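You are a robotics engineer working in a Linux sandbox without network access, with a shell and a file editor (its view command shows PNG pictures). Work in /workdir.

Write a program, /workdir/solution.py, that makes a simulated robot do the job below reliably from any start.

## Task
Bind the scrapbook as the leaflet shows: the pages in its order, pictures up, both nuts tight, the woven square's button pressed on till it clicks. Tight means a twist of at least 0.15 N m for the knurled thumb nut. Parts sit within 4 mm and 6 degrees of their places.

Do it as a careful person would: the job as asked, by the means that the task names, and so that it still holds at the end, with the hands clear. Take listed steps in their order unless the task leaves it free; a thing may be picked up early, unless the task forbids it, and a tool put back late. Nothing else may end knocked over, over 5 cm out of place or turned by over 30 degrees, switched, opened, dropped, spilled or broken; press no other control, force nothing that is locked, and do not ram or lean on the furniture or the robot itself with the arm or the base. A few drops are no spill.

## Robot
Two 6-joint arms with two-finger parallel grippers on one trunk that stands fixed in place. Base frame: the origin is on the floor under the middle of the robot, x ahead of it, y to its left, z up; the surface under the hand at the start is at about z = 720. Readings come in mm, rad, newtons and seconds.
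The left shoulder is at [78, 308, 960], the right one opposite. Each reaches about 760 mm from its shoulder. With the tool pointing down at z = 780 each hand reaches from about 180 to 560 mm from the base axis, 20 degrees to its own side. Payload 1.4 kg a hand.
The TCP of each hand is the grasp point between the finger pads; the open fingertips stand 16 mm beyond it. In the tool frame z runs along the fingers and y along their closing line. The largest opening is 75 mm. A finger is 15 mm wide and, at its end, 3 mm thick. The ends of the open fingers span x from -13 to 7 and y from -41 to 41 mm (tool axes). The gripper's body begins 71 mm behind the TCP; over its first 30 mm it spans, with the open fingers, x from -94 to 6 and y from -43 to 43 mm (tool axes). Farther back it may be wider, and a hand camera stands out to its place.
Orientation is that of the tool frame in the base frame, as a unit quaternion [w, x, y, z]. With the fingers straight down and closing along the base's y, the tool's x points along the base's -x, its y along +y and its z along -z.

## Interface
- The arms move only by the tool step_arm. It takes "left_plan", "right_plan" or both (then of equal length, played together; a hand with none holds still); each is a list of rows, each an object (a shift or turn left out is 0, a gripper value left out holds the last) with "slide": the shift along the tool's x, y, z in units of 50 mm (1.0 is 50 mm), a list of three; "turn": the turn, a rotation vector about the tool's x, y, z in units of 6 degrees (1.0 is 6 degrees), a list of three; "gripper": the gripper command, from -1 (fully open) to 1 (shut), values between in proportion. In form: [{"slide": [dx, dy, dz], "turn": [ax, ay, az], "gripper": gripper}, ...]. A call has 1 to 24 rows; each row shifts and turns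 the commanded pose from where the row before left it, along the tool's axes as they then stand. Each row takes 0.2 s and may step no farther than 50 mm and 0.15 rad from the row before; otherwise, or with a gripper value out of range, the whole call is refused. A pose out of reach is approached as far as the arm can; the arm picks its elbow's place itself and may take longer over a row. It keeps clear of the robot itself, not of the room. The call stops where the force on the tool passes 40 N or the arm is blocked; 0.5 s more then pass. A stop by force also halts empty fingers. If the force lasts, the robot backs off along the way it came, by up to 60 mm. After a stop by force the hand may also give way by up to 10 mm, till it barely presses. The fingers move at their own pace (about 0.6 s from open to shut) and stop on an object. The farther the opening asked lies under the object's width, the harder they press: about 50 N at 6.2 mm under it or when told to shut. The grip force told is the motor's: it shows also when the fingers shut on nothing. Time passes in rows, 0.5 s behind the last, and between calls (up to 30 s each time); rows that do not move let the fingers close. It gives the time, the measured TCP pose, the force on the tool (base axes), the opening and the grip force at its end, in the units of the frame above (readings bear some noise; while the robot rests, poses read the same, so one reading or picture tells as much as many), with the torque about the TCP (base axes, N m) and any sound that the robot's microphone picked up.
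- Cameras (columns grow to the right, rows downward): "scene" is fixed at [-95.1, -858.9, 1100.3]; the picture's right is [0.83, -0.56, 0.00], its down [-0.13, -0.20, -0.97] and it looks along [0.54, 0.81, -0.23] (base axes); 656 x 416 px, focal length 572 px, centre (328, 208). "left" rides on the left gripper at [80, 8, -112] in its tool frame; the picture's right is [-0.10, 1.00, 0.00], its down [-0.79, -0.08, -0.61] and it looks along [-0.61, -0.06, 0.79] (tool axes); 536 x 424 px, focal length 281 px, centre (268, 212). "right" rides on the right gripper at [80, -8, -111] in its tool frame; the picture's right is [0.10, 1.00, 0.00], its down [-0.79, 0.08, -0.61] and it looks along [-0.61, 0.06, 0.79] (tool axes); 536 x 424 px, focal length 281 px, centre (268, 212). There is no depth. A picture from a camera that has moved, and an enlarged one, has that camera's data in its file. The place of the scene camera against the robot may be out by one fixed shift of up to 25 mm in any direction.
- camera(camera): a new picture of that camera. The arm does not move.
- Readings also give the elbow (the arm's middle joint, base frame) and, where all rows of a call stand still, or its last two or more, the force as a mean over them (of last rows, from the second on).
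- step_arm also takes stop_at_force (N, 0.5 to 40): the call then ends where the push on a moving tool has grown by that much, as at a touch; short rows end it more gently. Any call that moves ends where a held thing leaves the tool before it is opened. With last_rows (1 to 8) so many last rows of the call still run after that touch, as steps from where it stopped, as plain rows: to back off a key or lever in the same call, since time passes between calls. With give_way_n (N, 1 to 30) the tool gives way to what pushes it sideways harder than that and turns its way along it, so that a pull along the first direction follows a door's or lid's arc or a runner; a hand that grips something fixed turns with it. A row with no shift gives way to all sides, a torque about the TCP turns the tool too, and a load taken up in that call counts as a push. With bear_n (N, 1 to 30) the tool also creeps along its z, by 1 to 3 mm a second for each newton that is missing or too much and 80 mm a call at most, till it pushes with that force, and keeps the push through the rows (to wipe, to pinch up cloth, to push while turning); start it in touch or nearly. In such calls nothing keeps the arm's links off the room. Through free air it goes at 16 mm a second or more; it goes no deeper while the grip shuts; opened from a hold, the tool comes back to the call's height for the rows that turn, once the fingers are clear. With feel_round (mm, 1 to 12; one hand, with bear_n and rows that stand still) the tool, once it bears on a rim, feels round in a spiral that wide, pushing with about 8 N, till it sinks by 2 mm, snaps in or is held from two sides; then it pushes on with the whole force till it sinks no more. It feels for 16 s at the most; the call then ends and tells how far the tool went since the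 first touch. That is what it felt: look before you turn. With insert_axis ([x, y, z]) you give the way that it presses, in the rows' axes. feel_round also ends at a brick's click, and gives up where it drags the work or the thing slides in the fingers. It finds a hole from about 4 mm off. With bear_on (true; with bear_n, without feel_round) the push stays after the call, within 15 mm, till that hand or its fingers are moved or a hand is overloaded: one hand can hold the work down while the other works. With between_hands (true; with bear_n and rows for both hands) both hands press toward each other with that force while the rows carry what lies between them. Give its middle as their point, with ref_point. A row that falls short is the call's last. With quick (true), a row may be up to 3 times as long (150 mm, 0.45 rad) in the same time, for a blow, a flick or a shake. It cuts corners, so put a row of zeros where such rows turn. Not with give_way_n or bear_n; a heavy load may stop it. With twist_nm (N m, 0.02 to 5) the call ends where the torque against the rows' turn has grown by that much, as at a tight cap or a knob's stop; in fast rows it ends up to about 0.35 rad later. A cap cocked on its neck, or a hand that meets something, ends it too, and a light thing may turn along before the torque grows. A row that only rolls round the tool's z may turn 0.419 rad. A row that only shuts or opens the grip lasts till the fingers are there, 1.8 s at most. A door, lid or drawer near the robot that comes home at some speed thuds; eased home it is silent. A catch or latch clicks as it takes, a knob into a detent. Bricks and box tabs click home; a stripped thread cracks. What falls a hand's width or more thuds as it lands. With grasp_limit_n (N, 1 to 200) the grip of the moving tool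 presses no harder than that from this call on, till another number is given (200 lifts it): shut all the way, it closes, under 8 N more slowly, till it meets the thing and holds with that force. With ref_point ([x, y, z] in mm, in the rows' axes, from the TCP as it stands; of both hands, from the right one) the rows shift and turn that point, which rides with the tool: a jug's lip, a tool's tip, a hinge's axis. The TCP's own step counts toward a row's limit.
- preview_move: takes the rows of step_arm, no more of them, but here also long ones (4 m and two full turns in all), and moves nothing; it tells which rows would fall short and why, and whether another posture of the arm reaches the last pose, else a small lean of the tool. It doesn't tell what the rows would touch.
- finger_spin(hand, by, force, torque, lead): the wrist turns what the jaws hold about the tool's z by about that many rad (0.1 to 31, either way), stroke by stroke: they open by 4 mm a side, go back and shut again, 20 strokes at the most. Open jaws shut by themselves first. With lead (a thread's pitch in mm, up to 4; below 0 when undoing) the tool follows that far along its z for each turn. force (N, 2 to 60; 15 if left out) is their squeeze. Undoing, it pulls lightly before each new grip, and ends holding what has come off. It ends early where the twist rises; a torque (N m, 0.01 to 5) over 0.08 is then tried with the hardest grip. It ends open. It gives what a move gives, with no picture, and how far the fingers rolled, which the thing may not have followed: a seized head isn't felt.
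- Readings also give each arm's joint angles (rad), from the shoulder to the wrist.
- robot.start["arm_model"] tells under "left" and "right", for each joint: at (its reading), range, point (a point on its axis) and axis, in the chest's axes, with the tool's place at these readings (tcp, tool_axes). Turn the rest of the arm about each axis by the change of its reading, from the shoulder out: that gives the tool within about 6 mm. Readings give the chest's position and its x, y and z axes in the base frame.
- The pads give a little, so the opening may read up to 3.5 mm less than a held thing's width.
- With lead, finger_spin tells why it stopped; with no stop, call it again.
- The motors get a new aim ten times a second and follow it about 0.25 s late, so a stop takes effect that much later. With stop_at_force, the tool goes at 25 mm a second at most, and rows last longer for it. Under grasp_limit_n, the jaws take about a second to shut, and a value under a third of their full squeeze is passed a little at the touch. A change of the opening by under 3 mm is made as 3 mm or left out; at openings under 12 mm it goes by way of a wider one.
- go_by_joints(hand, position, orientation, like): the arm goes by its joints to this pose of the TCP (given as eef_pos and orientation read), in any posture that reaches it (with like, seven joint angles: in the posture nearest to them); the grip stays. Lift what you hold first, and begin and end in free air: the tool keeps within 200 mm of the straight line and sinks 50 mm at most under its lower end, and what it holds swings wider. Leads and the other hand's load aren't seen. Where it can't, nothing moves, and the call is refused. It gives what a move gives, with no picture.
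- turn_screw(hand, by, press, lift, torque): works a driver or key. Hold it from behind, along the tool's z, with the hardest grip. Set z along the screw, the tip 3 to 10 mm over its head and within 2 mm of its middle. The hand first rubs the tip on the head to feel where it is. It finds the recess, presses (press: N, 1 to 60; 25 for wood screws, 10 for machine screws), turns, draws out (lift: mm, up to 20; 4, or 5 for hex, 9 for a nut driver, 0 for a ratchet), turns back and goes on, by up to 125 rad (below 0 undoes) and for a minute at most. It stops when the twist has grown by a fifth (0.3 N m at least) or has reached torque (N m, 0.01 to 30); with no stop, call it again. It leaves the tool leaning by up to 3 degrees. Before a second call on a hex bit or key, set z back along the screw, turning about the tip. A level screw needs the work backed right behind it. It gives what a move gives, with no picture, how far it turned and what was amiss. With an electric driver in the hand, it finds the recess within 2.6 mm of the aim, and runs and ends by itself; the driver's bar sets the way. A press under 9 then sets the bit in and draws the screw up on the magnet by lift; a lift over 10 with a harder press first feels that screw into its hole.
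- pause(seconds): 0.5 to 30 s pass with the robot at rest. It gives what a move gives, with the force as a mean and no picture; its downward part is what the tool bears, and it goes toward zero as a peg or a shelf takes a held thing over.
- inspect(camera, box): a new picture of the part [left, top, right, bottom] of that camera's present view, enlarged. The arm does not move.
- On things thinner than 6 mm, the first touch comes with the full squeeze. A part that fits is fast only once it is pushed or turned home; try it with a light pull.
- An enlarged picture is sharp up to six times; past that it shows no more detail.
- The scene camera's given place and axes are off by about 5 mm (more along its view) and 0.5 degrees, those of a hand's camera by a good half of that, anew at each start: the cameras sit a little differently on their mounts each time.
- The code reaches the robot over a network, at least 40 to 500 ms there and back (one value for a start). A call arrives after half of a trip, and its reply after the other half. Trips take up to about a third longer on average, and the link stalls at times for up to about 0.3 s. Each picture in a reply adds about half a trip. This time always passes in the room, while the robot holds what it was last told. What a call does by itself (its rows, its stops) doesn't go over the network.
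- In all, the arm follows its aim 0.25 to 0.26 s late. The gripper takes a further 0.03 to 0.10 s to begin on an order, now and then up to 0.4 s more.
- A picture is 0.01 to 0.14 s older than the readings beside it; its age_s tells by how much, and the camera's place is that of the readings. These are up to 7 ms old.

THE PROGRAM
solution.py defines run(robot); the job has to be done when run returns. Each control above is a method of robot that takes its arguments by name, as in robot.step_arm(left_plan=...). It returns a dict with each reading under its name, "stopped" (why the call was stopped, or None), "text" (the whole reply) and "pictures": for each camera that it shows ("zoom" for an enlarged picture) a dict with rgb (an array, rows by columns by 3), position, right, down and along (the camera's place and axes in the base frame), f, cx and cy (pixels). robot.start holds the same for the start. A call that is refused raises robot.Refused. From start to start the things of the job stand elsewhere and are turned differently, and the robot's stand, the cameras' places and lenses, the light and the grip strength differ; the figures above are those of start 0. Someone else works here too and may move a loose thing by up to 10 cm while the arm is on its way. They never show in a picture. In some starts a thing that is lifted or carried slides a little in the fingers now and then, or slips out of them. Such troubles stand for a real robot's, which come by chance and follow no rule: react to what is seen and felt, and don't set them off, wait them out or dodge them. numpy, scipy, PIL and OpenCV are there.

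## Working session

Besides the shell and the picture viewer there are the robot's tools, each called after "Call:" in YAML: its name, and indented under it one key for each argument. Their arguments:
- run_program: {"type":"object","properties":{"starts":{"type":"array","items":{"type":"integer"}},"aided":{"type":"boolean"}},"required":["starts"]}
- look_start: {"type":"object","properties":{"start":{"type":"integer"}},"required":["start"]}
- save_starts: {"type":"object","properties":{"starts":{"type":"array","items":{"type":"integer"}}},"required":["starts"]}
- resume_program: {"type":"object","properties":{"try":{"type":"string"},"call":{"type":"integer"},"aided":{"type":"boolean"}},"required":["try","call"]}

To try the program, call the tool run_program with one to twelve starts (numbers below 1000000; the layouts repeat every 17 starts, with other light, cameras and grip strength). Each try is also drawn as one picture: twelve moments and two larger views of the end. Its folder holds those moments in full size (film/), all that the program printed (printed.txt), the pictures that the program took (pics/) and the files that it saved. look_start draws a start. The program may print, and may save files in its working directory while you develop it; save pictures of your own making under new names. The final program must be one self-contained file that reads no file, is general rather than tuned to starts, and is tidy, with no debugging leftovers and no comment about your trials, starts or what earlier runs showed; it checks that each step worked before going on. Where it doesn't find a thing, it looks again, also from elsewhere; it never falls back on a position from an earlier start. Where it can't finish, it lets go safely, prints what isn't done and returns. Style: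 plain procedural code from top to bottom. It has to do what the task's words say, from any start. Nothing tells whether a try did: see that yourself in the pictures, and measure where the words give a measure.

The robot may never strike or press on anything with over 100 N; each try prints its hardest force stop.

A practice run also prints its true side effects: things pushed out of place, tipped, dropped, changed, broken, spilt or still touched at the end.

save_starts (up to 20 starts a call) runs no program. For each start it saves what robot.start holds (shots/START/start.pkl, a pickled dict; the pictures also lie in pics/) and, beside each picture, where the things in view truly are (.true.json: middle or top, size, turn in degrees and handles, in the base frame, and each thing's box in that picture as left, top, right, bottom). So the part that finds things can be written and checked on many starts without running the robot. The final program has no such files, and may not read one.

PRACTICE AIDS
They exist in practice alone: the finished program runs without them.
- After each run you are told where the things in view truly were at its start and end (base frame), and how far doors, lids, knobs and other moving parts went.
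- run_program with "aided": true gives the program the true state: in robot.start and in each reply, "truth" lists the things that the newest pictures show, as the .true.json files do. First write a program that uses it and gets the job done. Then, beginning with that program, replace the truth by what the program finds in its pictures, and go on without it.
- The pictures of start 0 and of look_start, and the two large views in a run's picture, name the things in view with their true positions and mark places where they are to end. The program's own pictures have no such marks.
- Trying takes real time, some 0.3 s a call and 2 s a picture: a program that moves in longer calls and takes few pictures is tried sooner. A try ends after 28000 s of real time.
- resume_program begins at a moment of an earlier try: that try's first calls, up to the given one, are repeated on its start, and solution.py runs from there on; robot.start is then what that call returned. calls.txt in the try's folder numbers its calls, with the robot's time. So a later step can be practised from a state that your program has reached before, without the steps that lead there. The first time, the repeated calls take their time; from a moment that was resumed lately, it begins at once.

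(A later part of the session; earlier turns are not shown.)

Call:
run_program:
  starts: [144,155,156,157,158,160,161,162,165,166,170]

```text
start 144: the program ran to its end; ended at 2024 s after 1126 calls; force stops 0; side effects: none; picture: runs/043_start144/film.png
truly, at the start (base frame, mm): red scrapbook page middle [516.0, -308.0, 797.0], turned 180.0 degrees; spine spacer middle [485.0, 220.0, 735.0], turned -91.0 degrees; orange scrapbook page middle [348.0, -308.0, 797.0], turned 180.0 degrees; spine spacer middle [485.0, 176.0, 735.0], turned -90.0 degrees; yellow scrapbook page middle [432.0, -308.0, 797.0], turned 180.0 degrees; spine spacer middle [485.0, 132.0, 735.0], turned -89.0 degrees; green scrapbook page middle [474.0, -308.0, 797.0], turned -180.0 degrees; spine spacer middle [485.0, 88.0, 735.0], turned -91.0 degrees; purple scrapbook page middle [390.0, -308.0, 797.0], turned -180.0 degrees; spine spacer middle [485.0, 44.0, 735.0], turned -90.0 degrees; scrapbook front cover middle [555.0, -308.0, 792.0], turned 180.0 degrees; woven square middle [370.0, 197.0, 737.0], turned -86.0 degrees; wooden button middle [299.0, 124.0, 725.0], turned -170.0 degrees; knurled thumb nut middle [463.0, 259.0, 726.0], turned 29.0 degrees; knurled thumb nut middle [307.0, -38.0, 726.0], turned -162.0 degrees; yellow bead middle [330.0, -513.0, 727.0], turned 0.0 degrees
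truly, at the end (base frame, mm): red scrapbook page middle [447.0, -93.0, 742.0], turned -90.0 degrees; orange scrapbook page middle [447.0, -92.0, 747.0], turned -89.0 degrees; spine spacer middle [445.0, -32.0, 743.0], turned -90.0 degrees; yellow scrapbook page middle [446.0, -93.0, 752.0], turned -90.0 degrees; spine spacer middle [445.0, -31.0, 748.0], turned -89.0 degrees; green scrapbook page middle [444.0, -92.0, 757.0], turned -91.0 degrees; spine spacer middle [445.0, -31.0, 753.0], turned -91.0 degrees; purple scrapbook page middle [447.0, -92.0, 762.0], turned -89.0 degrees; spine spacer middle [445.0, -31.0, 757.0], turned -91.0 degrees; scrapbook front cover middle [446.0, -83.0, 771.0], turned -90.0 degrees; woven square middle [446.0, -97.0, 769.0], turned -90.0 degrees; wooden button middle [446.0, -97.0, 776.0], turned 140.0 degrees; knurled thumb nut middle [473.0, -31.0, 773.0], turned -112.0 degrees; knurled thumb nut middle [417.0, -31.0, 773.0], turned 104.0 degrees; yellow bead middle [330.0, -513.0, 727.0], turned 0.0 degrees; rose calyx middle [405.0, -455.0, 725.0], turned -90.0 degrees
Nut 1 is tight: 0.29 N m.
Nut 2 is tight: 0.28 N m.
The scrapbook is bound.

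start 155: the program ran to its end; ended at 2291 s after 1226 calls; force stops 0; side effects: none; picture: runs/043_start155/film.png
truly, at the start (base frame, mm): red scrapbook page middle [566.0, -258.0, 797.0], turned 180.0 degrees; spine spacer middle [535.0, 270.0, 735.0], turned -91.0 degrees; orange scrapbook page middle [398.0, -258.0, 797.0], turned 180.0 degrees; spine spacer middle [535.0, 226.0, 735.0], turned -90.0 degrees; yellow scrapbook page middle [482.0, -258.0, 797.0], turned 180.0 degrees; spine spacer middle [535.0, 182.0, 735.0], turned -89.0 degrees; green scrapbook page middle [524.0, -258.0, 797.0], turned -180.0 degrees; spine spacer middle [535.0, 138.0, 735.0], turned -91.0 degrees; purple scrapbook page middle [440.0, -258.0, 797.0], turned -180.0 degrees; spine spacer middle [535.0, 94.0, 735.0], turned -90.0 degrees; scrapbook front cover middle [605.0, -258.0, 792.0], turned 180.0 degrees; woven square middle [414.0, 240.0, 737.0], turned -88.0 degrees; wooden button middle [572.0, 0.0, 725.0], turned 11.0 degrees; knurled thumb nut middle [701.0, 245.0, 726.0], turned -42.0 degrees; yellow bead middle [380.0, -513.0, 727.0], turned 0.0 degrees; yellow bead middle [380.0, -563.0, 727.0], turned 0.0 degrees
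truly, at the end (base frame, mm): red scrapbook page middle [496.0, -43.0, 742.0], turned -90.0 degrees; orange scrapbook page middle [495.0, -43.0, 747.0], turned -90.0 degrees; yellow scrapbook page middle [496.0, -43.0, 752.0], turned -90.0 degrees; green scrapbook page middle [495.0, -42.0, 757.0], turned -91.0 degrees; purple scrapbook page middle [496.0, -42.0, 762.0], turned -90.0 degrees; scrapbook front cover middle [495.0, -33.0, 771.0], turned -89.0 degrees; woven square middle [496.0, -47.0, 769.0], turned -89.0 degrees; wooden button middle [496.0, -47.0, 776.0], turned 0.0 degrees; knurled thumb nut middle [467.0, 19.0, 773.0], turned 156.0 degrees; knurled thumb nut middle [523.0, 19.0, 773.0], turned -82.0 degrees; yellow bead middle [380.0, -463.0, 727.0], turned 0.0 degrees; yellow bead middle [380.0, -513.0, 727.0], turned 0.0 degrees; rose calyx middle [455.0, -405.0, 725.0], turned -90.0 degrees; large petal cup middle [455.0, -493.0, 733.0], turned -90.0 degrees; yellow bead middle [380.0, -563.0, 727.0], turned 0.0 degrees; short stem middle [540.0, -398.0, 771.0], turned -90.0 degrees
Nut 1 is tight: 0.29 N m.
Nut 2 is tight: 0.30 N m.
The scrapbook is bound.

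start 156: the program ran to its end; ended at 1853 s after 1074 calls; force stops 0; side effects: none; picture: runs/043_start156/film.png
truly, at the start (base frame, mm): red scrapbook page middle [466.0, -158.0, 797.0], turned 180.0 degrees; spine spacer middle [435.0, 370.0, 735.0], turned -91.0 degrees; orange scrapbook page middle [298.0, -158.0, 797.0], turned 180.0 degrees; spine spacer middle [435.0, 326.0, 735.0], turned -90.0 degrees; yellow scrapbook page middle [382.0, -158.0, 797.0], turned 180.0 degrees; spine spacer middle [435.0, 282.0, 735.0], turned -89.0 degrees; green scrapbook page middle [424.0, -158.0, 797.0], turned -180.0 degrees; spine spacer middle [435.0, 238.0, 735.0], turned -91.0 degrees; purple scrapbook page middle [340.0, -158.0, 797.0], turned -180.0 degrees; spine spacer middle [435.0, 194.0, 735.0], turned -90.0 degrees; scrapbook front cover middle [505.0, -158.0, 792.0], turned 180.0 degrees; woven square middle [320.0, 347.0, 737.0], turned -86.0 degrees; wooden button middle [284.0, 265.0, 725.0], turned 137.0 degrees; knurled thumb nut middle [506.0, 179.0, 726.0], turned -129.0 degrees; knurled thumb nut middle [285.0, 16.0, 726.0], turned 92.0 degrees; scrapbook back cover middle [395.0, 67.0, 756.0], turned -90.0 degrees
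truly, at the end (base frame, mm): red scrapbook page middle [396.0, 59.0, 742.0], turned -90.0 degrees; orange scrapbook page middle [396.0, 59.0, 747.0], turned -90.0 degrees; yellow scrapbook page middle [397.0, 59.0, 752.0], turned -90.0 degrees; spine spacer middle [396.0, 118.0, 748.0], turned -91.0 degrees; green scrapbook page middle [395.0, 59.0, 757.0], turned -91.0 degrees; purple scrapbook page middle [395.0, 59.0, 762.0], turned -91.0 degrees; spine spacer middle [396.0, 119.0, 743.0], turned -90.0 degrees; scrapbook front cover middle [395.0, 67.0, 771.0], turned -91.0 degrees; woven square middle [395.0, 54.0, 769.0], turned -91.0 degrees; wooden button middle [395.0, 54.0, 776.0], turned -154.0 degrees; knurled thumb nut middle [423.0, 119.0, 773.0], turned -175.0 degrees; knurled thumb nut middle [367.0, 120.0, 773.0], turned 114.0 degrees; yellow bead middle [280.0, -413.0, 727.0], turned 0.0 degrees; yellow bead middle [280.0, -363.0, 727.0], turned 0.0 degrees; yellow bead middle [280.0, -463.0, 727.0], turned 0.0 degrees; large petal cup middle [355.0, -393.0, 733.0], turned -90.0 degrees
Nut 1 is tight: 0.27 N m.
Nut 2 is tight: 0.29 N m.
The scrapbook is bound.

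start 157: the program ran to its end; ended at 2454 s after 1163 calls; force stops 0; side effects: none; picture: runs/043_start157/film.png
truly, at the start (base frame, mm): red scrapbook page middle [516.0, -308.0, 797.0], turned 180.0 degrees; spine spacer middle [485.0, 220.0, 735.0], turned -91.0 degrees; orange scrapbook page middle [348.0, -308.0, 797.0], turned 180.0 degrees; spine spacer middle [485.0, 176.0, 735.0], turned -90.0 degrees; yellow scrapbook page middle [432.0, -308.0, 797.0], turned 180.0 degrees; spine spacer middle [485.0, 132.0, 735.0], turned -89.0 degrees; green scrapbook page middle [474.0, -308.0, 797.0], turned -180.0 degrees; spine spacer middle [485.0, 88.0, 735.0], turned -91.0 degrees; purple scrapbook page middle [390.0, -308.0, 797.0], turned -180.0 degrees; spine spacer middle [485.0, 44.0, 735.0], turned -90.0 degrees; scrapbook front cover middle [555.0, -308.0, 792.0], turned 180.0 degrees; woven square middle [374.0, 195.0, 737.0], turned -78.0 degrees; wooden button middle [352.0, 118.0, 725.0], turned -148.0 degrees; knurled thumb nut middle [291.0, 234.0, 726.0], turned 166.0 degrees; knurled thumb nut middle [351.0, -10.0, 726.0], turned -17.0 degrees; yellow bead middle [330.0, -563.0, 727.0], turned 0.0 degrees
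truly, at the end (base frame, mm): red scrapbook page middle [446.0, -92.0, 742.0], turned -90.0 degrees; orange scrapbook page middle [445.0, -93.0, 747.0], turned -90.0 degrees; spine spacer middle [444.0, -31.0, 743.0], turned -89.0 degrees; yellow scrapbook page middle [445.0, -91.0, 752.0], turned -91.0 degrees; spine spacer middle [445.0, -31.0, 748.0], turned -90.0 degrees; green scrapbook page middle [445.0, -92.0, 757.0], turned -91.0 degrees; spine spacer middle [445.0, -31.0, 757.0], turned -92.0 degrees; purple scrapbook page middle [444.0, -92.0, 762.0], turned -92.0 degrees; spine spacer middle [445.0, -31.0, 753.0], turned -91.0 degrees; scrapbook front cover middle [444.0, -82.0, 771.0], turned -91.0 degrees; woven square middle [444.0, -96.0, 769.0], turned -91.0 degrees; wooden button middle [444.0, -96.0, 776.0], turned 163.0 degrees; knurled thumb nut middle [473.0, -31.0, 773.0], turned 174.0 degrees; knurled thumb nut middle [417.0, -30.0, 773.0], turned -42.0 degrees; yellow bead middle [330.0, -513.0, 727.0], turned 0.0 degrees; rose calyx middle [405.0, -455.0, 725.0], turned -90.0 degrees
Nut 1 is tight: 0.28 N m.
Nut 2 is tight: 0.28 N m.
The scrapbook is bound.

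start 158: the program ran to its end; ended at 1015 s after 520 calls; force stops 0; side effects: none; picture: runs/043_start158/film.png
truly, at the start (base frame, mm): red scrapbook page middle [516.0, -158.0, 797.0], turned 180.0 degrees; spine spacer middle [485.0, 370.0, 735.0], turned -91.0 degrees; orange scrapbook page middle [348.0, -158.0, 797.0], turned 180.0 degrees; spine spacer middle [485.0, 326.0, 735.0], turned -90.0 degrees; yellow scrapbook page middle [432.0, -158.0, 797.0], turned 180.0 degrees; spine spacer middle [485.0, 282.0, 735.0], turned -89.0 degrees; green scrapbook page middle [474.0, -158.0, 797.0], turned -180.0 degrees; spine spacer middle [485.0, 238.0, 735.0], turned -91.0 degrees; purple scrapbook page middle [390.0, -158.0, 797.0], turned -180.0 degrees; spine spacer middle [485.0, 194.0, 735.0], turned -90.0 degrees; scrapbook front cover middle [555.0, -158.0, 792.0], turned 180.0 degrees; woven square middle [365.0, 346.0, 737.0], turned -83.0 degrees; wooden button middle [374.0, 256.0, 725.0], turned 109.0 degrees; knurled thumb nut middle [550.0, 20.0, 726.0], turned 8.0 degrees; knurled thumb nut middle [364.0, 67.0, 726.0], turned 7.0 degrees; long stem middle [490.0, -448.0, 791.0], turned -90.0 degrees
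truly, at the end (base frame, mm): red scrapbook page middle [445.0, 59.0, 742.0], turned -91.0 degrees; spine spacer middle [485.0, 370.0, 735.0], turned -91.0 degrees; orange scrapbook page middle [445.0, 59.0, 747.0], turned -90.0 degrees; spine spacer middle [445.0, 119.0, 743.0], turned -89.0 degrees; yellow scrapbook page middle [446.0, 59.0, 752.0], turned -90.0 degrees; spine spacer middle [446.0, 118.0, 768.0], turned -90.0 degrees; green scrapbook page middle [444.0, 59.0, 756.0], turned -90.0 degrees; purple scrapbook page middle [390.0, -158.0, 797.0], turned -180.0 degrees; spine spacer middle [444.0, 118.0, 752.0], turned -90.0 degrees; scrapbook front cover middle [555.0, -158.0, 792.0], turned 180.0 degrees; woven square middle [365.0, 346.0, 737.0], turned -83.0 degrees; wooden button middle [374.0, 256.0, 725.0], turned 109.0 degrees; knurled thumb nut middle [550.0, 20.0, 726.0], turned 8.0 degrees; knurled thumb nut middle [364.0, 67.0, 726.0], turned 7.0 degrees; yellow bead middle [330.0, -413.0, 727.0], turned 0.0 degrees; yellow bead middle [330.0, -363.0, 727.0], turned 0.0 degrees
Not done: spacer, purple page, spacer, cover, nut, nut, square, button.

start 160: the program ran to its end; ended at 2316 s after 1165 calls; force stops 0; side effects: none; picture: runs/043_start160/film.png
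truly, at the start (base frame, mm): red scrapbook page middle [516.0, -258.0, 797.0], turned 180.0 degrees; spine spacer middle [485.0, 270.0, 735.0], turned -91.0 degrees; orange scrapbook page middle [348.0, -258.0, 797.0], turned 180.0 degrees; spine spacer middle [485.0, 226.0, 735.0], turned -90.0 degrees; yellow scrapbook page middle [432.0, -258.0, 797.0], turned 180.0 degrees; spine spacer middle [485.0, 182.0, 735.0], turned -89.0 degrees; green scrapbook page middle [474.0, -258.0, 797.0], turned -180.0 degrees; spine spacer middle [485.0, 138.0, 735.0], turned -91.0 degrees; purple scrapbook page middle [390.0, -258.0, 797.0], turned -180.0 degrees; spine spacer middle [485.0, 94.0, 735.0], turned -90.0 degrees; scrapbook front cover middle [555.0, -258.0, 792.0], turned 180.0 degrees; woven square middle [365.0, 253.0, 737.0], turned -84.0 degrees; wooden button middle [408.0, 137.0, 725.0], turned 164.0 degrees; knurled thumb nut middle [393.0, -144.0, 726.0], turned -172.0 degrees; yellow bead middle [330.0, -513.0, 727.0], turned 0.0 degrees; yellow bead middle [330.0, -563.0, 727.0], turned 0.0 degrees
truly, at the end (base frame, mm): red scrapbook page middle [446.0, -43.0, 742.0], turned -90.0 degrees; orange scrapbook page middle [445.0, -41.0, 747.0], turned -90.0 degrees; spine spacer middle [444.0, 19.0, 748.0], turned -90.0 degrees; yellow scrapbook page middle [445.0, -42.0, 752.0], turned -90.0 degrees; green scrapbook page middle [444.0, -42.0, 757.0], turned -91.0 degrees; spine spacer middle [444.0, 18.0, 757.0], turned -90.0 degrees; purple scrapbook page middle [445.0, -41.0, 762.0], turned -90.0 degrees; scrapbook front cover middle [445.0, -33.0, 771.0], turned -90.0 degrees; woven square middle [444.0, -48.0, 769.0], turned -90.0 degrees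; wooden button middle [445.0, -47.0, 776.0], turned 164.0 degrees; knurled thumb nut middle [473.0, 19.0, 773.0], turned 97.0 degrees; knurled thumb nut middle [417.0, 20.0, 773.0], turned 67.0 degrees; yellow bead middle [330.0, -463.0, 727.0], turned 0.0 degrees; yellow bead middle [330.0, -513.0, 727.0], turned 0.0 degrees; rose calyx middle [405.0, -405.0, 725.0], turned -90.0 degrees; large petal cup middle [405.0, -493.0, 733.0], turned -90.0 degrees
Nut 1 is tight: 0.30 N m.
Nut 2 is tight: 0.28 N m.
The scrapbook is bound.

start 161: the program ran to its end; ended at 2251 s after 1206 calls; force stops 0; side effects: none; picture: runs/043_start161/film.png
truly, at the start (base frame, mm): red scrapbook page middle [516.0, -308.0, 797.0], turned 180.0 degrees; spine spacer middle [485.0, 220.0, 735.0], turned -91.0 degrees; orange scrapbook page middle [348.0, -308.0, 797.0], turned 180.0 degrees; spine spacer middle [485.0, 176.0, 735.0], turned -90.0 degrees; yellow scrapbook page middle [432.0, -308.0, 797.0], turned 180.0 degrees; spine spacer middle [485.0, 132.0, 735.0], turned -89.0 degrees; green scrapbook page middle [474.0, -308.0, 797.0], turned -180.0 degrees; spine spacer middle [485.0, 88.0, 735.0], turned -91.0 degrees; purple scrapbook page middle [390.0, -308.0, 797.0], turned -180.0 degrees; spine spacer middle [485.0, 44.0, 735.0], turned -90.0 degrees; scrapbook front cover middle [555.0, -308.0, 792.0], turned 180.0 degrees; woven square middle [370.0, 197.0, 737.0], turned -86.0 degrees; knurled thumb nut middle [463.0, 259.0, 726.0], turned 29.0 degrees; knurled thumb nut middle [307.0, -38.0, 726.0], turned -162.0 degrees; yellow bead middle [330.0, -563.0, 727.0], turned 0.0 degrees; yellow bead middle [330.0, -513.0, 727.0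], turned 0.0 degrees
truly, at the end (base frame, mm): red scrapbook page middle [446.0, -91.0, 742.0], turned -90.0 degrees; orange scrapbook page middle [446.0, -92.0, 747.0], turned -90.0 degrees; spine spacer middle [445.0, -31.0, 743.0], turned -91.0 degrees; yellow scrapbook page middle [445.0, -92.0, 752.0], turned -91.0 degrees; spine spacer middle [445.0, -31.0, 748.0], turned -91.0 degrees; green scrapbook page middle [444.0, -92.0, 757.0], turned -90.0 degrees; spine spacer middle [445.0, -32.0, 757.0], turned -90.0 degrees; purple scrapbook page middle [447.0, -92.0, 762.0], turned -89.0 degrees; scrapbook front cover middle [446.0, -83.0, 771.0], turned -90.0 degrees; woven square middle [447.0, -97.0, 769.0], turned -90.0 degrees; wooden button middle [447.0, -97.0, 776.0], turned 130.0 degrees; knurled thumb nut middle [473.0, -31.0, 773.0], turned -111.0 degrees; knurled thumb nut middle [417.0, -30.0, 773.0], turned 108.0 degrees; yellow bead middle [330.0, -513.0, 727.0], turned 0.0 degrees; rose calyx middle [405.0, -455.0, 725.0], turned -90.0 degrees; yellow bead middle [330.0, -563.0, 727.0], turned 0.0 degrees
Nut 1 is tight: 0.29 N m.
Nut 2 is tight: 0.27 N m.
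The scrapbook is bound.

start 162: the program ran to its end; ended at 1950 s after 1178 calls; force stops 0; side effects: none; picture: runs/043_start162/film.png
truly, at the start (base frame, mm): red scrapbook page middle [516.0, -208.0, 797.0], turned 180.0 degrees; spine spacer middle [485.0, 320.0, 735.0], turned -91.0 degrees; orange scrapbook page middle [348.0, -208.0, 797.0], turned 180.0 degrees; spine spacer middle [485.0, 276.0, 735.0], turned -90.0 degrees; yellow scrapbook page middle [432.0, -208.0, 797.0], turned 180.0 degrees; spine spacer middle [485.0, 232.0, 735.0], turned -89.0 degrees; green scrapbook page middle [474.0, -208.0, 797.0], turned -180.0 degrees; spine spacer middle [485.0, 188.0, 735.0], turned -91.0 degrees; purple scrapbook page middle [390.0, -208.0, 797.0], turned -180.0 degrees; spine spacer middle [485.0, 144.0, 735.0], turned -90.0 degrees; scrapbook front cover middle [555.0, -208.0, 792.0], turned 180.0 degrees; woven square middle [370.0, 297.0, 737.0], turned -86.0 degrees; wooden button middle [401.0, 170.0, 725.0], turned -99.0 degrees; knurled thumb nut middle [374.0, 363.0, 726.0], turned 160.0 degrees; knurled thumb nut middle [326.0, 57.0, 726.0], turned -138.0 degrees; yellow bead middle [330.0, -463.0, 727.0], turned 0.0 degrees
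truly, at the end (base frame, mm): red scrapbook page middle [446.0, 9.0, 742.0], turned -89.0 degrees; orange scrapbook page middle [445.0, 8.0, 747.0], turned -90.0 degrees; spine spacer middle [445.0, 68.0, 743.0], turned -90.0 degrees; yellow scrapbook page middle [444.0, 9.0, 752.0], turned -90.0 degrees; spine spacer middle [445.0, 69.0, 748.0], turned -90.0 degrees; green scrapbook page middle [444.0, 8.0, 757.0], turned -91.0 degrees; spine spacer middle [445.0, 69.0, 757.0], turned -89.0 degrees; purple scrapbook page middle [446.0, 8.0, 762.0], turned -89.0 degrees; spine spacer middle [445.0, 69.0, 752.0], turned -91.0 degrees; scrapbook front cover middle [445.0, 18.0, 771.0], turned -90.0 degrees; woven square middle [445.0, 3.0, 769.0], turned -90.0 degrees; wooden button middle [445.0, 4.0, 776.0], turned -100.0 degrees; knurled thumb nut middle [473.0, 69.0, 773.0], turned 71.0 degrees; knurled thumb nut middle [417.0, 70.0, 773.0], turned -152.0 degrees; yellow bead middle [330.0, -413.0, 727.0], turned 0.0 degrees; yellow bead middle [330.0, -463.0, 727.0], turned 0.0 degrees
Nut 1 is tight: 0.28 N m.
Nut 2 is tight: 0.29 N m.
The scrapbook is bound.

start 165: the program ran to its end; ended at 2010 s after 1136 calls; force stops 0; side effects: none; picture: runs/043_start165/film.png
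truly, at the start (base frame, mm): red scrapbook page middle [566.0, -208.0, 797.0], turned 180.0 degrees; spine spacer middle [535.0, 320.0, 735.0], turned -91.0 degrees; orange scrapbook page middle [398.0, -208.0, 797.0], turned 180.0 degrees; spine spacer middle [535.0, 276.0, 735.0], turned -90.0 degrees; yellow scrapbook page middle [482.0, -208.0, 797.0], turned 180.0 degrees; spine spacer middle [535.0, 232.0, 735.0], turned -89.0 degrees; green scrapbook page middle [524.0, -208.0, 797.0], turned -180.0 degrees; spine spacer middle [535.0, 188.0, 735.0], turned -91.0 degrees; purple scrapbook page middle [440.0, -208.0, 797.0], turned -180.0 degrees; spine spacer middle [535.0, 144.0, 735.0], turned -90.0 degrees; scrapbook front cover middle [605.0, -208.0, 792.0], turned 180.0 degrees; woven square middle [416.0, 297.0, 737.0], turned -94.0 degrees; wooden button middle [450.0, 189.0, 725.0], turned 65.0 degrees; knurled thumb nut middle [344.0, 124.0, 726.0], turned 32.0 degrees; knurled thumb nut middle [351.0, -96.0, 726.0], turned 84.0 degrees; scrapbook back cover middle [495.0, 17.0, 756.0], turned -90.0 degrees
truly, at the end (base frame, mm): red scrapbook page middle [496.0, 8.0, 742.0], turned -90.0 degrees; orange scrapbook page middle [495.0, 8.0, 747.0], turned -90.0 degrees; spine spacer middle [495.0, 68.0, 743.0], turned -91.0 degrees; yellow scrapbook page middle [495.0, 9.0, 752.0], turned -90.0 degrees; spine spacer middle [494.0, 68.0, 753.0], turned -90.0 degrees; green scrapbook page middle [494.0, 7.0, 757.0], turned -90.0 degrees; spine spacer middle [494.0, 68.0, 757.0], turned -90.0 degrees; purple scrapbook page middle [496.0, 7.0, 762.0], turned -90.0 degrees; spine spacer middle [496.0, 68.0, 748.0], turned -91.0 degrees; scrapbook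 front cover middle [495.0, 17.0, 771.0], turned -91.0 degrees; woven square middle [495.0, 3.0, 769.0], turned -90.0 degrees; wooden button middle [495.0, 3.0, 776.0], turned 65.0 degrees; knurled thumb nut middle [523.0, 69.0, 773.0], turned -4.0 degrees; knurled thumb nut middle [467.0, 69.0, 773.0], turned -13.0 degrees; yellow bead middle [380.0, -413.0, 727.0], turned 0.0 degrees; yellow bead middle [380.0, -463.0, 727.0], turned 0.0 degrees
Nut 1 is tight: 0.27 N m.
Nut 2 is tight: 0.27 N m.
The scrapbook is bound.

start 166: the program ran to its end; ended at 1982 s after 1173 calls; force stops 0; side effects: none; picture: runs/043_start166/film.png
truly, at the start (base frame, mm): red scrapbook page middle [516.0, -208.0, 797.0], turned 180.0 degrees; spine spacer middle [485.0, 320.0, 735.0], turned -91.0 degrees; orange scrapbook page middle [348.0, -208.0, 797.0], turned 180.0 degrees; spine spacer middle [485.0, 276.0, 735.0], turned -90.0 degrees; yellow scrapbook page middle [432.0, -208.0, 797.0], turned 180.0 degrees; spine spacer middle [485.0, 232.0, 735.0], turned -89.0 degrees; green scrapbook page middle [474.0, -208.0, 797.0], turned -180.0 degrees; spine spacer middle [485.0, 188.0, 735.0], turned -91.0 degrees; purple scrapbook page middle [390.0, -208.0, 797.0], turned -180.0 degrees; spine spacer middle [485.0, 144.0, 735.0], turned -90.0 degrees; scrapbook front cover middle [555.0, -208.0, 792.0], turned 180.0 degrees; woven square middle [374.0, 302.0, 737.0], turned -91.0 degrees; wooden button middle [351.0, 89.0, 725.0], turned 10.0 degrees; knurled thumb nut middle [528.0, -54.0, 726.0], turned 145.0 degrees; knurled thumb nut middle [319.0, 22.0, 726.0], turned -27.0 degrees; long stem middle [490.0, -498.0, 791.0], turned -90.0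 degrees
truly, at the end (base frame, mm): red scrapbook page middle [446.0, 9.0, 742.0], turned -90.0 degrees; orange scrapbook page middle [446.0, 9.0, 747.0], turned -90.0 degrees; spine spacer middle [446.0, 69.0, 748.0], turned -91.0 degrees; yellow scrapbook page middle [446.0, 9.0, 752.0], turned -90.0 degrees; spine spacer middle [446.0, 68.0, 743.0], turned -91.0 degrees; green scrapbook page middle [445.0, 8.0, 757.0], turned -91.0 degrees; spine spacer middle [446.0, 68.0, 757.0], turned -91.0 degrees; purple scrapbook page middle [445.0, 9.0, 762.0], turned -90.0 degrees; spine spacer middle [445.0, 69.0, 752.0], turned -92.0 degrees; scrapbook front cover middle [445.0, 17.0, 771.0], turned -91.0 degrees; woven square middle [444.0, 3.0, 769.0], turned -90.0 degrees; wooden button middle [445.0, 3.0, 776.0], turned 30.0 degrees; knurled thumb nut middle [473.0, 69.0, 773.0], turned 112.0 degrees; knurled thumb nut middle [417.0, 70.0, 773.0], turned -116.0 degrees; yellow bead middle [330.0, -413.0, 727.0], turned 0.0 degrees; yellow bead middle [330.0, -463.0, 727.0], turned 0.0 degrees
Nut 1 is tight: 0.28 N m.
Nut 2 is tight: 0.28 N m.
The scrapbook is bound.

start 170: the program ran to its end; ended at 1980 s after 1115 calls; force stops 0; side effects: none; picture: runs/043_start170/film.png
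truly, at the start (base frame, mm): red scrapbook page middle [466.0, -358.0, 797.0], turned 180.0 degrees; spine spacer middle [435.0, 170.0, 735.0], turned -91.0 degrees; orange scrapbook page middle [298.0, -358.0, 797.0], turned 180.0 degrees; spine spacer middle [435.0, 126.0, 735.0], turned -90.0 degrees; yellow scrapbook page middle [382.0, -358.0, 797.0], turned 180.0 degrees; spine spacer middle [435.0, 82.0, 735.0], turned -89.0 degrees; green scrapbook page middle [424.0, -358.0, 797.0], turned -180.0 degrees; spine spacer middle [435.0, 38.0, 735.0], turned -91.0 degrees; purple scrapbook page middle [340.0, -358.0, 797.0], turned -180.0 degrees; spine spacer middle [435.0, -6.0, 735.0], turned -90.0 degrees; scrapbook front cover middle [505.0, -358.0, 792.0], turned 180.0 degrees; woven square middle [320.0, 147.0, 737.0], turned -86.0 degrees; wooden button middle [560.0, 172.0, 725.0], turned -17.0 degrees; knurled thumb nut middle [311.0, -205.0, 726.0], turned 41.0 degrees; knurled thumb nut middle [476.0, -212.0, 726.0], turned -25.0 degrees; scrapbook back cover middle [395.0, -133.0, 756.0], turned -90.0 degrees
truly, at the end (base frame, mm): red scrapbook page middle [396.0, -141.0, 742.0], turned -90.0 degrees; orange scrapbook page middle [395.0, -141.0, 747.0], turned -90.0 degrees; yellow scrapbook page middle [395.0, -141.0, 752.0], turned -90.0 degrees; green scrapbook page middle [395.0, -141.0, 757.0], turned -90.0 degrees; purple scrapbook page middle [396.0, -141.0, 762.0], turned -89.0 degrees; scrapbook front cover middle [395.0, -132.0, 771.0], turned -90.0 degrees; woven square middle [394.0, -147.0, 769.0], turned -90.0 degrees; wooden button middle [395.0, -146.0, 776.0], turned 32.0 degrees; knurled thumb nut middle [367.0, -80.0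, 773.0], turned -66.0 degrees; knurled thumb nut middle [423.0, -80.0, 773.0], turned -66.0 degrees; short stem middle [440.0, -498.0, 771.0], turned -90.0 degrees; rose calyx middle [355.0, -505.0, 725.0], turned -90.0 degrees; short stem middle [440.0, -548.0, 770.0], turned -90.0 degrees; yellow bead middle [280.0, -563.0, 727.0], turned 0.0 degrees; large petal cup middle [355.0, -593.0, 733.0], turned -90.0 degrees; short stem middle [440.0, -598.0, 770.0], turned -90.0 degrees
Nut 1 is tight: 0.28 N m.
Nut 2 is tight: 0.30 N m.
The scrapbook is bound.
```

```bash
cd /workdir && cp solution.py final_043.py && cp -r src src_bak_043 && cat runs/043_start158/printed.txt; tail -90 runs/043_start158/calls.txt | cut -c1-220; ls runs/043_start158/pics | tail -60 | tr '\n' ' '
```

```text
Not done: spacer, purple page, spacer, cover, nut, nut, square, button.
431 861.3 s step_arm
432 862.7 s step_arm
433 864.2 s step_arm
434 865.7 s step_arm
435 866.7 s go_by_joints
436 868.1 s step_arm
437 870.2 s step_arm
438 873.9 s step_arm
439 875.8 s step_arm
440 876.1 s camera
441 876.5 s inspect
442 877.0 s inspect
443 877.6 s inspect
444 880.7 s go_by_joints
445 882.5 s step_arm
446 885.8 s step_arm
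447 886.9 s step_arm
448 888.0 s step_arm
449 891.9 s step_arm
450 893.3 s step_arm
451 894.7 s step_arm
452 896.2 s step_arm
453 897.7 s step_arm
454 899.2 s step_arm
455 900.6 s step_arm
456 901.7 s go_by_joints
457 903.2 s step_arm
458 905.2 s step_arm
459 908.9 s step_arm
460 910.7 s step_arm
461 911.1 s camera
462 911.7 s inspect
463 912.2 s inspect
464 912.7 s inspect
465 915.8 s go_by_joints
466 917.7 s step_arm
467 921.2 s step_arm
468 924.9 s step_arm
469 926.4 s step_arm
470 927.9 s step_arm
471 929.3 s step_arm
472 930.8 s step_arm
473 932.2 s step_arm
474 933.7 s step_arm
475 934.8 s go_by_joints
476 936.3 s step_arm
477 938.3 s step_arm
478 941.9 s step_arm
479 943.9 s step_arm
480 944.4 s camera
481 944.9 s inspect
482 945.4 s inspect
483 946.0 s inspect
484 949.2 s go_by_joints
485 951.1 s step_arm
486 954.5 s step_arm
487 958.4 s step_arm
488 960.1 s step_arm
489 961.6 s step_arm
490 963.0 s step_arm
491 964.6 s step_arm
492 966.0 s step_arm
493 967.4 s step_arm
494 968.4 s go_by_joints
495 969.9 s step_arm
496 972.0 s step_arm
497 975.6 s step_arm
498 977.6 s step_arm
499 977.9 s camera
500 978.5 s inspect
501 978.9 s inspect
502 979.5 s inspect
503 982.6 s go_by_joints
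504 984.5 s step_arm
505 987.9 s step_arm
506 991.5 s step_arm
507 993.0 s step_arm
508 994.5 s step_arm
509 995.9 s step_arm
510 997.4 s step_arm
511 998.8 s step_arm
512 1000.3 s step_arm
513 1001.3 s go_by_joints
514 1002.8 s step_arm
515 1004.9 s step_arm
516 1008.5 s step_arm
517 1010.4 s step_arm
518 1010.7 s camera
519 1011.2 s inspect
520 1015.1 s step_arm
427_left.json 427_left.png 428_zoom.json 428_zoom.png 429_zoom.json 429_zoom.png 430_zoom.json 430_zoom.png 446_left.json 446_left.png 447_zoom.json 447_zoom.png 448_zoom.json 448_zoom.png 449_zoom.json 449_zoom.png 466_left.json 466_left.png 467_zoom.json 467_zoom.png 468_zoom.json 468_zoom.png 469_zoom.json 469_zoom.png 489_left.json 489_left.png 490_zoom.json 490_zoom.png 491_zoom.json 491_zoom.png 492_zoom.json 492_zoom.png 511_left.json 511_left.png 512_zoom.json 512_zoom.png 513_zoom.json 513_zoom.png 514_zoom.json 514_zoom.png 530_left.json 530_left.png 531_zoom.json 531_zoom.png 532_zoom.json 532_zoom.png 533_zoom.json 533_zoom.png 550_left.json 550_left.png 551_zoom.json 551_zoom.png 552_zoom.json 552_zoom.png 553_zoom.json 553_zoom.png 570_left.json 570_left.png 571_zoom.json 571_zoom.png 
```

View /workdir/runs/043_start158/film.png

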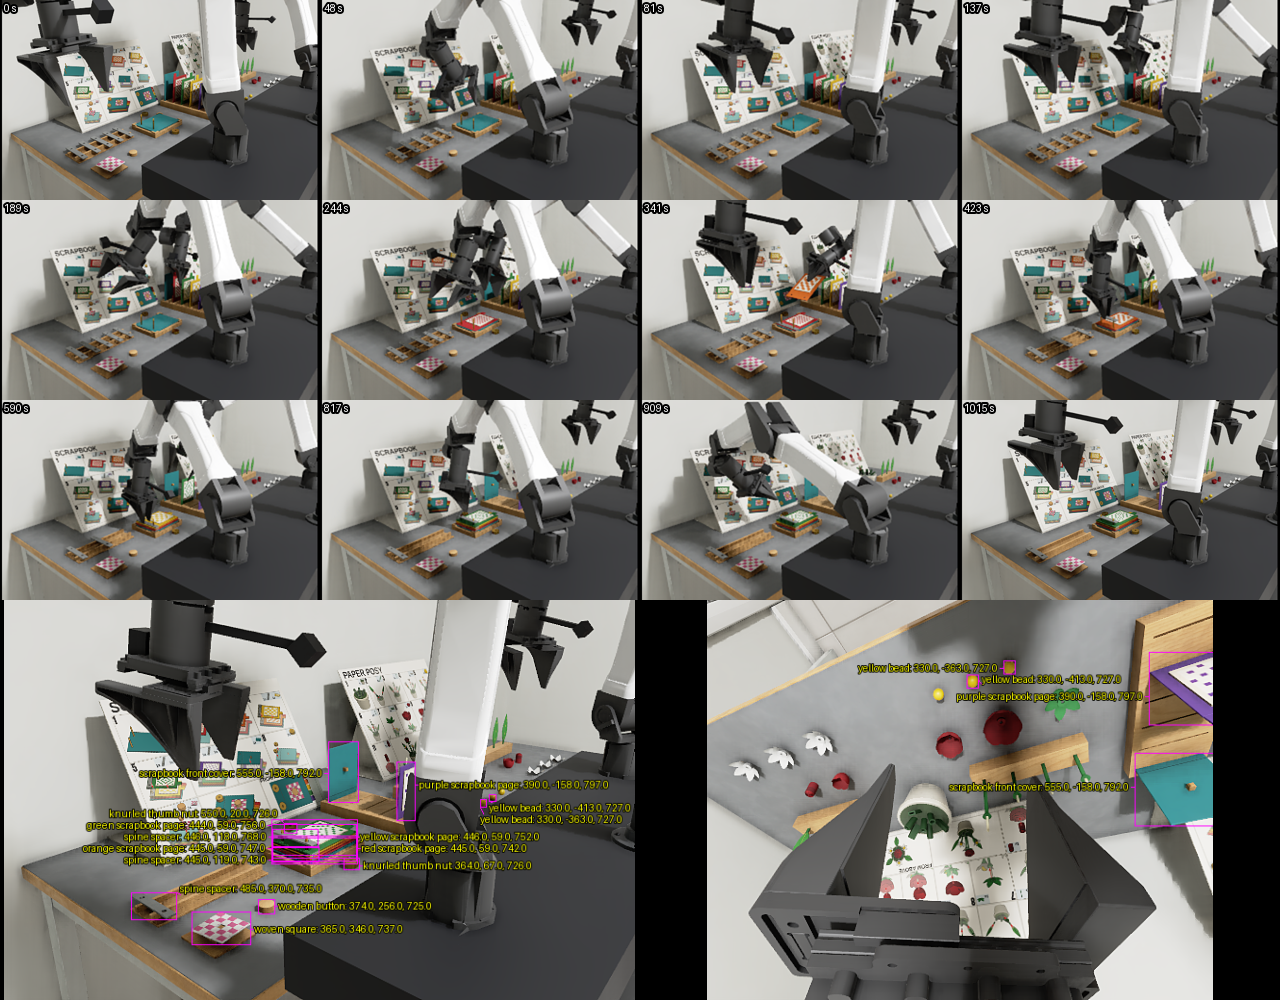

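```bash
cd /workdir && ls runs/043_start158/pics/*.png | sed 's/.*\///' | tail -75 | tr '\n' ' '; sed -n 330,435p runs/043_start158/calls.txt | awk '{printf "%s:%s:%s ",$1,$2,$4}'; echo; sed -n 186,204p src/s7_pages.py; cat src/s9b_job.py; python3 - <<'EOF'
import cv2,glob,numpy as np
F=sorted(glob.glob('/workdir/runs/043_start158/pics/*zoom.png'))[-36:]
F=[F[i] for i in (0,2,3,5,6,8,11,14,17,20,26,32)]
ims=[cv2.putText(cv2.resize(cv2.imread(f),(450,356)),f[-12:-4],(5,20),0,.6,(0,0,255),2) for f in F]
cv2.imwrite('/tmp/m.png',np.vstack([np.hstack(ims[i:i+4]) for i in (0,4,8)]))
EOF
```

```text
297_left.png 298_zoom.png 307_right.png 308_zoom.png 310_zoom.png 311_zoom.png 314_zoom.png 316_zoom.png 318_zoom.png 320_zoom.png 322_zoom.png 324_zoom.png 326_zoom.png 327_zoom.png 332_zoom.png 333_zoom.png 336_right.png 337_zoom.png 360_left.png 361_zoom.png 364_zoom.png 365_zoom.png 367_zoom.png 372_zoom.png 373_zoom.png 376_left.png 377_zoom.png 383_left.png 384_zoom.png 393_right.png 394_zoom.png 396_zoom.png 397_zoom.png 399_zoom.png 401_zoom.png 404_zoom.png 406_zoom.png 408_zoom.png 410_zoom.png 414_zoom.png 415_zoom.png 418_right.png 419_zoom.png 420_zoom.png 421_zoom.png 427_left.png 428_zoom.png 429_zoom.png 430_zoom.png 446_left.png 447_zoom.png 448_zoom.png 449_zoom.png 466_left.png 467_zoom.png 468_zoom.png 469_zoom.png 489_left.png 490_zoom.png 491_zoom.png 492_zoom.png 511_left.png 512_zoom.png 513_zoom.png 514_zoom.png 530_left.png 531_zoom.png 532_zoom.png 533_zoom.png 550_left.png 551_zoom.png 552_zoom.png 553_zoom.png 570_left.png 571_zoom.png 330:681.7:step_arm 331:684.2:step_arm 332:684.5:camera 333:685.4:inspect 334:686.7:go_by_joints 335:688.4:step_arm 336:693.1:step_arm 337:694.3:step_arm 338:694.6:camera 339:695.1:inspect 340:697.0:step_arm 341:699.0:step_arm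 342:701.2:step_arm 343:703.7:step_arm 344:704.7:go_by_joints 345:707.2:step_arm 346:713.3:step_arm 347:715.0:step_arm 348:715.4:camera 349:716.0:inspect 350:718.2:step_arm 351:718.5:inspect 352:719.1:inspect 353:723.5:step_arm 354:723.8:inspect 355:728.3:step_arm 356:728.6:inspect 357:733.1:step_arm 358:733.4:inspect 359:737.9:step_arm 360:738.2:inspect 361:742.6:step_arm 362:743.0:inspect 363:744.6:step_arm 364:745.0:inspect 365:746.2:go_by_joints 366:747.7:step_arm 367:750.0:step_arm 368:750.3:inspect 369:750.9:inspect 370:754.9:step_arm 371:756.7:step_arm 372:757.2:camera 373:757.7:inspect 374:758.3:inspect 375:758.9:inspect 376:764.7:step_arm 377:767.2:step_arm 378:771.5:step_arm 379:773.3:step_arm 380:773.7:camera 381:774.2:inspect 382:774.7:inspect 383:775.3:inspect 384:778.3:go_by_joints 385:780.6:step_arm 386:783.8:step_arm 387:787.7:step_arm 388:789.1:step_arm 389:790.6:step_arm 390:792.1:step_arm 391:793.6:step_arm 392:795.1:step_arm 393:796.5:step_arm 394:797.7:go_by_joints 395:799.2:step_arm 396:801.3:step_arm 397:804.9:step_arm 398:806.7:step_arm 399:807.0:camera 400:807.6:inspect 401:808.1:inspect 402:808.7:inspect 403:811.8:go_by_joints 404:813.7:step_arm 405:817.0:step_arm 406:820.6:step_arm 407:822.2:step_arm 408:823.6:step_arm 409:825.1:step_arm 410:826.5:step_arm 411:828.0:step_arm 412:829.4:step_arm 413:830.5:go_by_joints 414:831.9:step_arm 415:834.0:step_arm 416:837.7:step_arm 417:839.6:step_arm 418:840.0:camera 419:840.5:inspect 420:841.0:inspect 421:841.6:inspect 422:844.6:go_by_joints 423:846.5:step_arm 424:849.9:step_arm 425:850.9:step_arm 426:851.9:step_arm 427:853.0:step_arm 428:856.8:step_arm 429:858.3:step_arm 430:859.8:step_arm 431:861.3:step_arm 432:862.7:step_arm 433:864.2:step_arm 434:865.7:step_arm 435:866.7:go_by_joints 
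def place_flat(hand, kind):
    """Threads the held part on the posts, lowers it to the pile and lets it go."""
    seat, rest = on_spine(TIP) @ shift(y=0.5 * (kind == "spacer")), on_spine(world.stack)
    if not bring_over(hand, kind, seat) or not thread_on(hand, kind, seat, 7):
        return False
    if kind == "spacer":
        glide(hand, holding(hand, shift(z=4.5) @ rest), 3)
    else:
        glide(hand, holding(hand, shift(z=-1) @ rest), 2, force=(0, 0, -2))
    for _ in range(3):
        pose = measure(hand, kind, 3)
        if pose is not None and gap(pose, seat)[2] < 3:
            glide(hand, holding(hand, shift(z=14) @ seat), 3)
            return False
        if pose is None or kind == "spacer" or lies_low(pose):
            break
        wobble(hand, holding(hand, rest), 2.5)
    let_go(hand, width(hand) + 10, TIP + 25 - world.stack)
    return True
# ---------------------------------------------------------------- the job

def bind(kind, fetch, place, finish):
    """Fetches a part, brings it to its place and makes sure of it there, trying again where a step fails."""
    world.astray, failures = None, 0
    for attempt in range(9):
        note("----", kind)
        if not any(holds(hand) for hand in HANDS):
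            missing = world.astray is not None or attempt in (2, 5)
            stray = find_stray(kind) if missing and kind not in ROUND else None
            if not (fetch(kind) if stray is None else take_lying(kind, stray)):
                continue
        hand = next(hand for hand in HANDS if holds(hand))
        if not place(hand, kind):
            failures += 1
            if holds(hand):
                if failures % 3 == 0:
                    set_down(hand)
                continue
            let_go(hand, 36)
        if finish(hand, kind):
            return True
        if world.astray is None:
            break
    return False


def run(robot):
    steps = []
    for colour in PAGES:
        steps += [(colour, take_page, place_page, joins_pile), ("spacer", take_spacer, place_flat, joins_pile)]
    steps += [("cover", take_cover, place_flat, joins_pile), *[("nut", take_round, place_nut, screw_down)] * 2,
              ("square", take_square, place_square, square_sits), ("button", take_round, place_button, button_sits)]
    begin(robot)
    try:
        if find_book() and learn_arms():
            find_leaflet_end()
            while steps and bind(*steps[0]):
                steps.pop(0)
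    except robot.Refused as refusal:
        print("The robot refused a move:", refusal)
    for hand in HANDS:
        if holds(hand):
            set_down(hand)
    for hand in HANDS:
        park(hand)
    names = [kind + " page" * (kind in PAGES) for kind, *_ in steps]
    print("Not done: " + ", ".join(names) + "." if steps else "The scrapbook is bound.")
```

View /tmp/m.png

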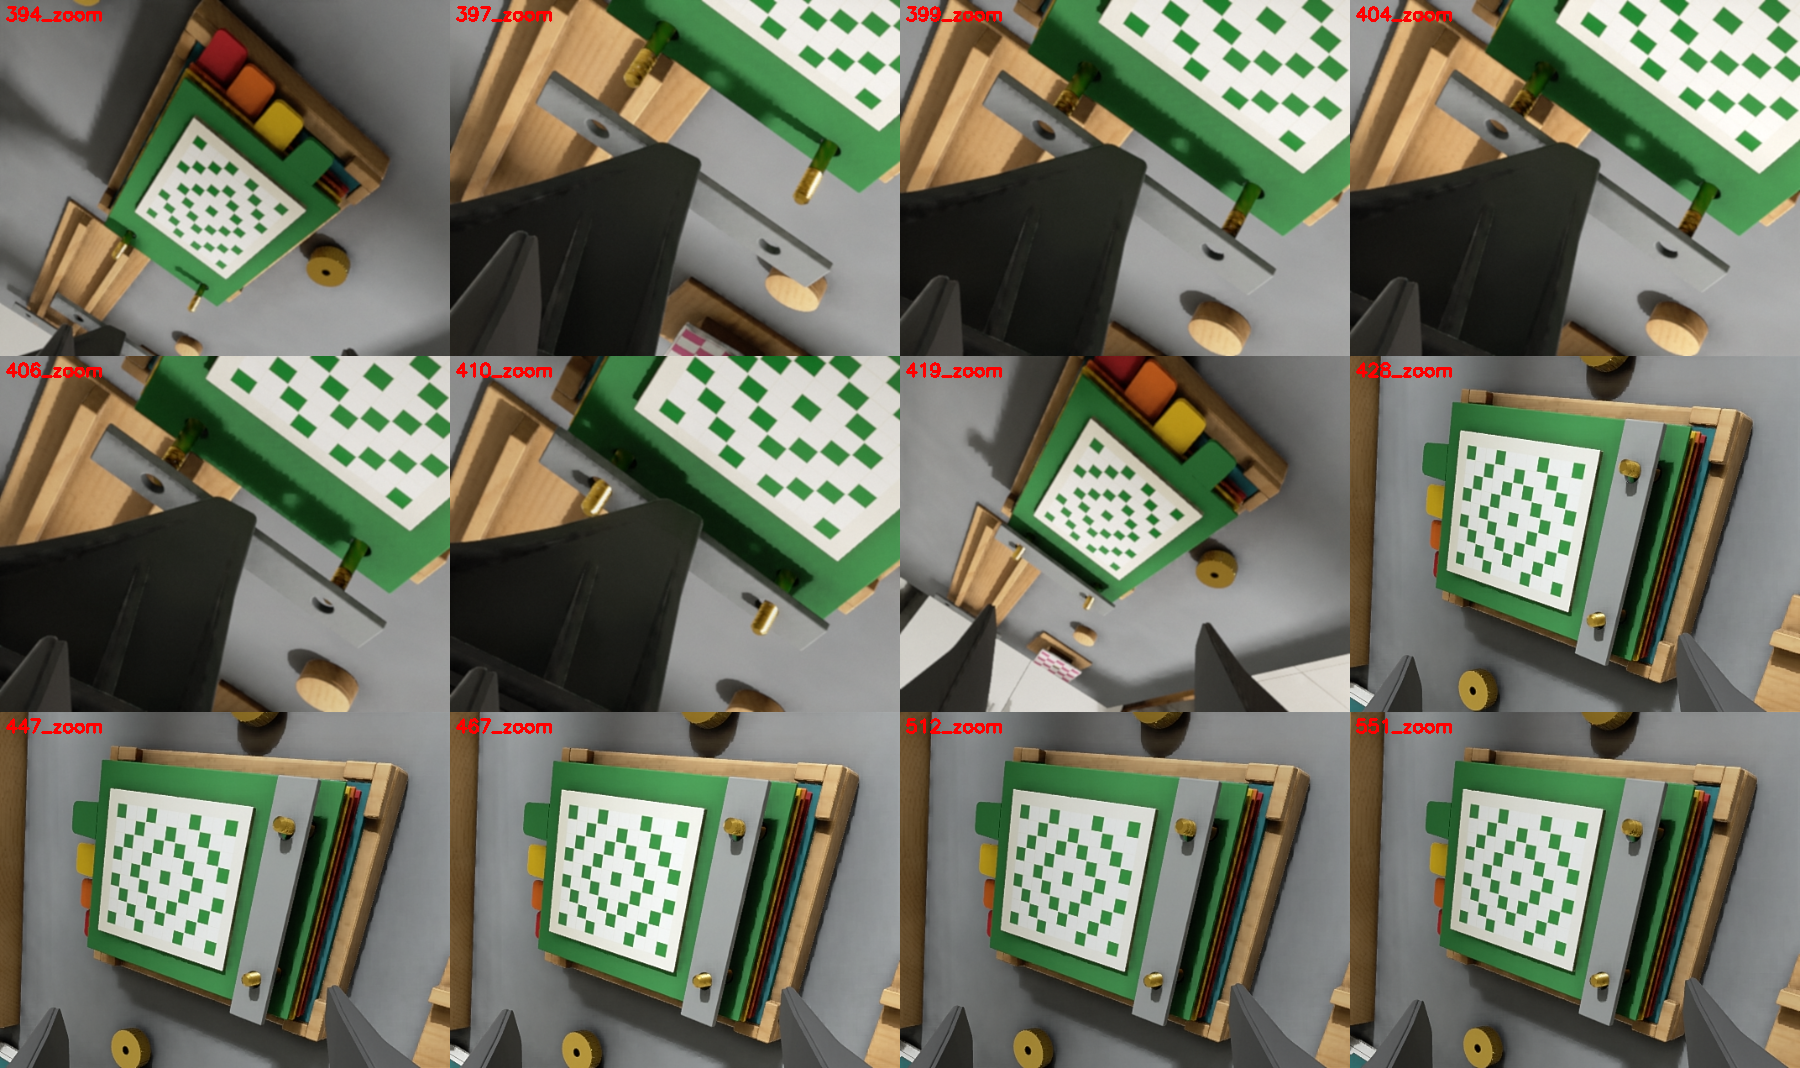

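```bash
cd /workdir; for f in runs/03[2-8]_*/notes.txt; do awk -v f=$f '/----/{k=$4} / laid /{if(prev=="rub")print f,k,"after",$0; last=$0; prev="laid"} / rub /{if(prev=="laid")print f,k,"before",last; if(prev=="laid"||prev=="rub")prev="rub"} / dip /{prev="dip"}' $f; done | cut -c1-170 | head -70
```

```text
runs/032_start103/notes.txt spacer before  810 p135 laid 0.90 [-1.33  0.12  4.31  1.84  0.78  0.36]
runs/032_start103/notes.txt spacer after  853 p138 laid 0.91 [-1.22  0.12  4.25  1.1   0.77  0.44]
runs/032_start103/notes.txt spacer before  853 p138 laid 0.91 [-1.22  0.12  4.25  1.1   0.77  0.44]
runs/032_start103/notes.txt spacer after  890 p141 laid 0.78 [-0.2   0.48  1.71  0.79 -0.56  0.45]
runs/032_start106/notes.txt spacer before  586 p099 laid 0.53 [ 0.38  0.68 -1.8   1.06 -1.05 -1.02]
runs/032_start106/notes.txt spacer after  620 p102 laid 0.53 [ 0.49  0.78 -1.92  0.71 -1.04 -1.02]
runs/032_start106/notes.txt spacer before  620 p102 laid 0.53 [ 0.49  0.78 -1.92  0.71 -1.04 -1.02]
runs/032_start106/notes.txt spacer after  659 p105 laid 0.45 [-0.49  1.89 -0.35 -1.16  1.88  0.01]
runs/032_start106/notes.txt spacer before  659 p105 laid 0.45 [-0.49  1.89 -0.35 -1.16  1.88  0.01]
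runs/032_start106/notes.txt spacer after  705 p108 laid 0.44 [-0.52  1.81 -0.15 -1.46  2.08 -0.15]
runs/032_start107/notes.txt spacer before  877 p142 laid 0.80 [-1.11  0.86  4.56  0.23  0.78  0.43]
runs/032_start107/notes.txt spacer after  929 p145 laid 0.79 [-2.19 -0.4   1.29  0.69 -0.55  0.54]
runs/032_start116/notes.txt cover before  978 p175 laid 0.84 [-1.24 -0.58  3.43  1.36  0.37 -0.05]
runs/032_start116/notes.txt cover after 1016 p178 laid 0.82 [-0.9   0.    2.97  1.34  0.41 -0.06]
runs/032_start116/notes.txt cover before 1016 p178 laid 0.82 [-0.9   0.    2.97  1.34  0.41 -0.06]
runs/032_start116/notes.txt cover after 1048 p181 laid 0.78 [-0.9   1.68 -0.93 -0.96  0.3  -0.2 ]
runs/034_start127/notes.txt cover before  857 p166 laid 0.85 [-1.11 -0.62  2.25  1.85  0.32  0.03]
runs/034_start127/notes.txt cover after  894 p169 laid 0.85 [-0.82 -0.58  2.21  1.82  0.35 -0.05]
runs/034_start127/notes.txt cover before  894 p169 laid 0.85 [-0.82 -0.58  2.21  1.82  0.35 -0.05]
runs/034_start127/notes.txt cover after  927 p172 laid 0.80 [-0.89  1.41  2.73  1.05  0.56 -0.1 ]
runs/034_start127/notes.txt cover before  927 p172 laid 0.80 [-0.89  1.41  2.73  1.05  0.56 -0.1 ]
runs/034_start127/notes.txt cover after  954 p175 laid 0.82 [-1.25  0.94 -0.03 -0.65 -0.14 -0.41]
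runs/036_start141/notes.txt spacer before  394 p083 laid 0.86 [ 0.07  0.26 19.24  0.74 -1.02  0.07]
runs/036_start141/notes.txt spacer after  427 p087 laid 0.88 [ 0.64 -0.63 -0.68 -0.17 -0.33  0.09]
```

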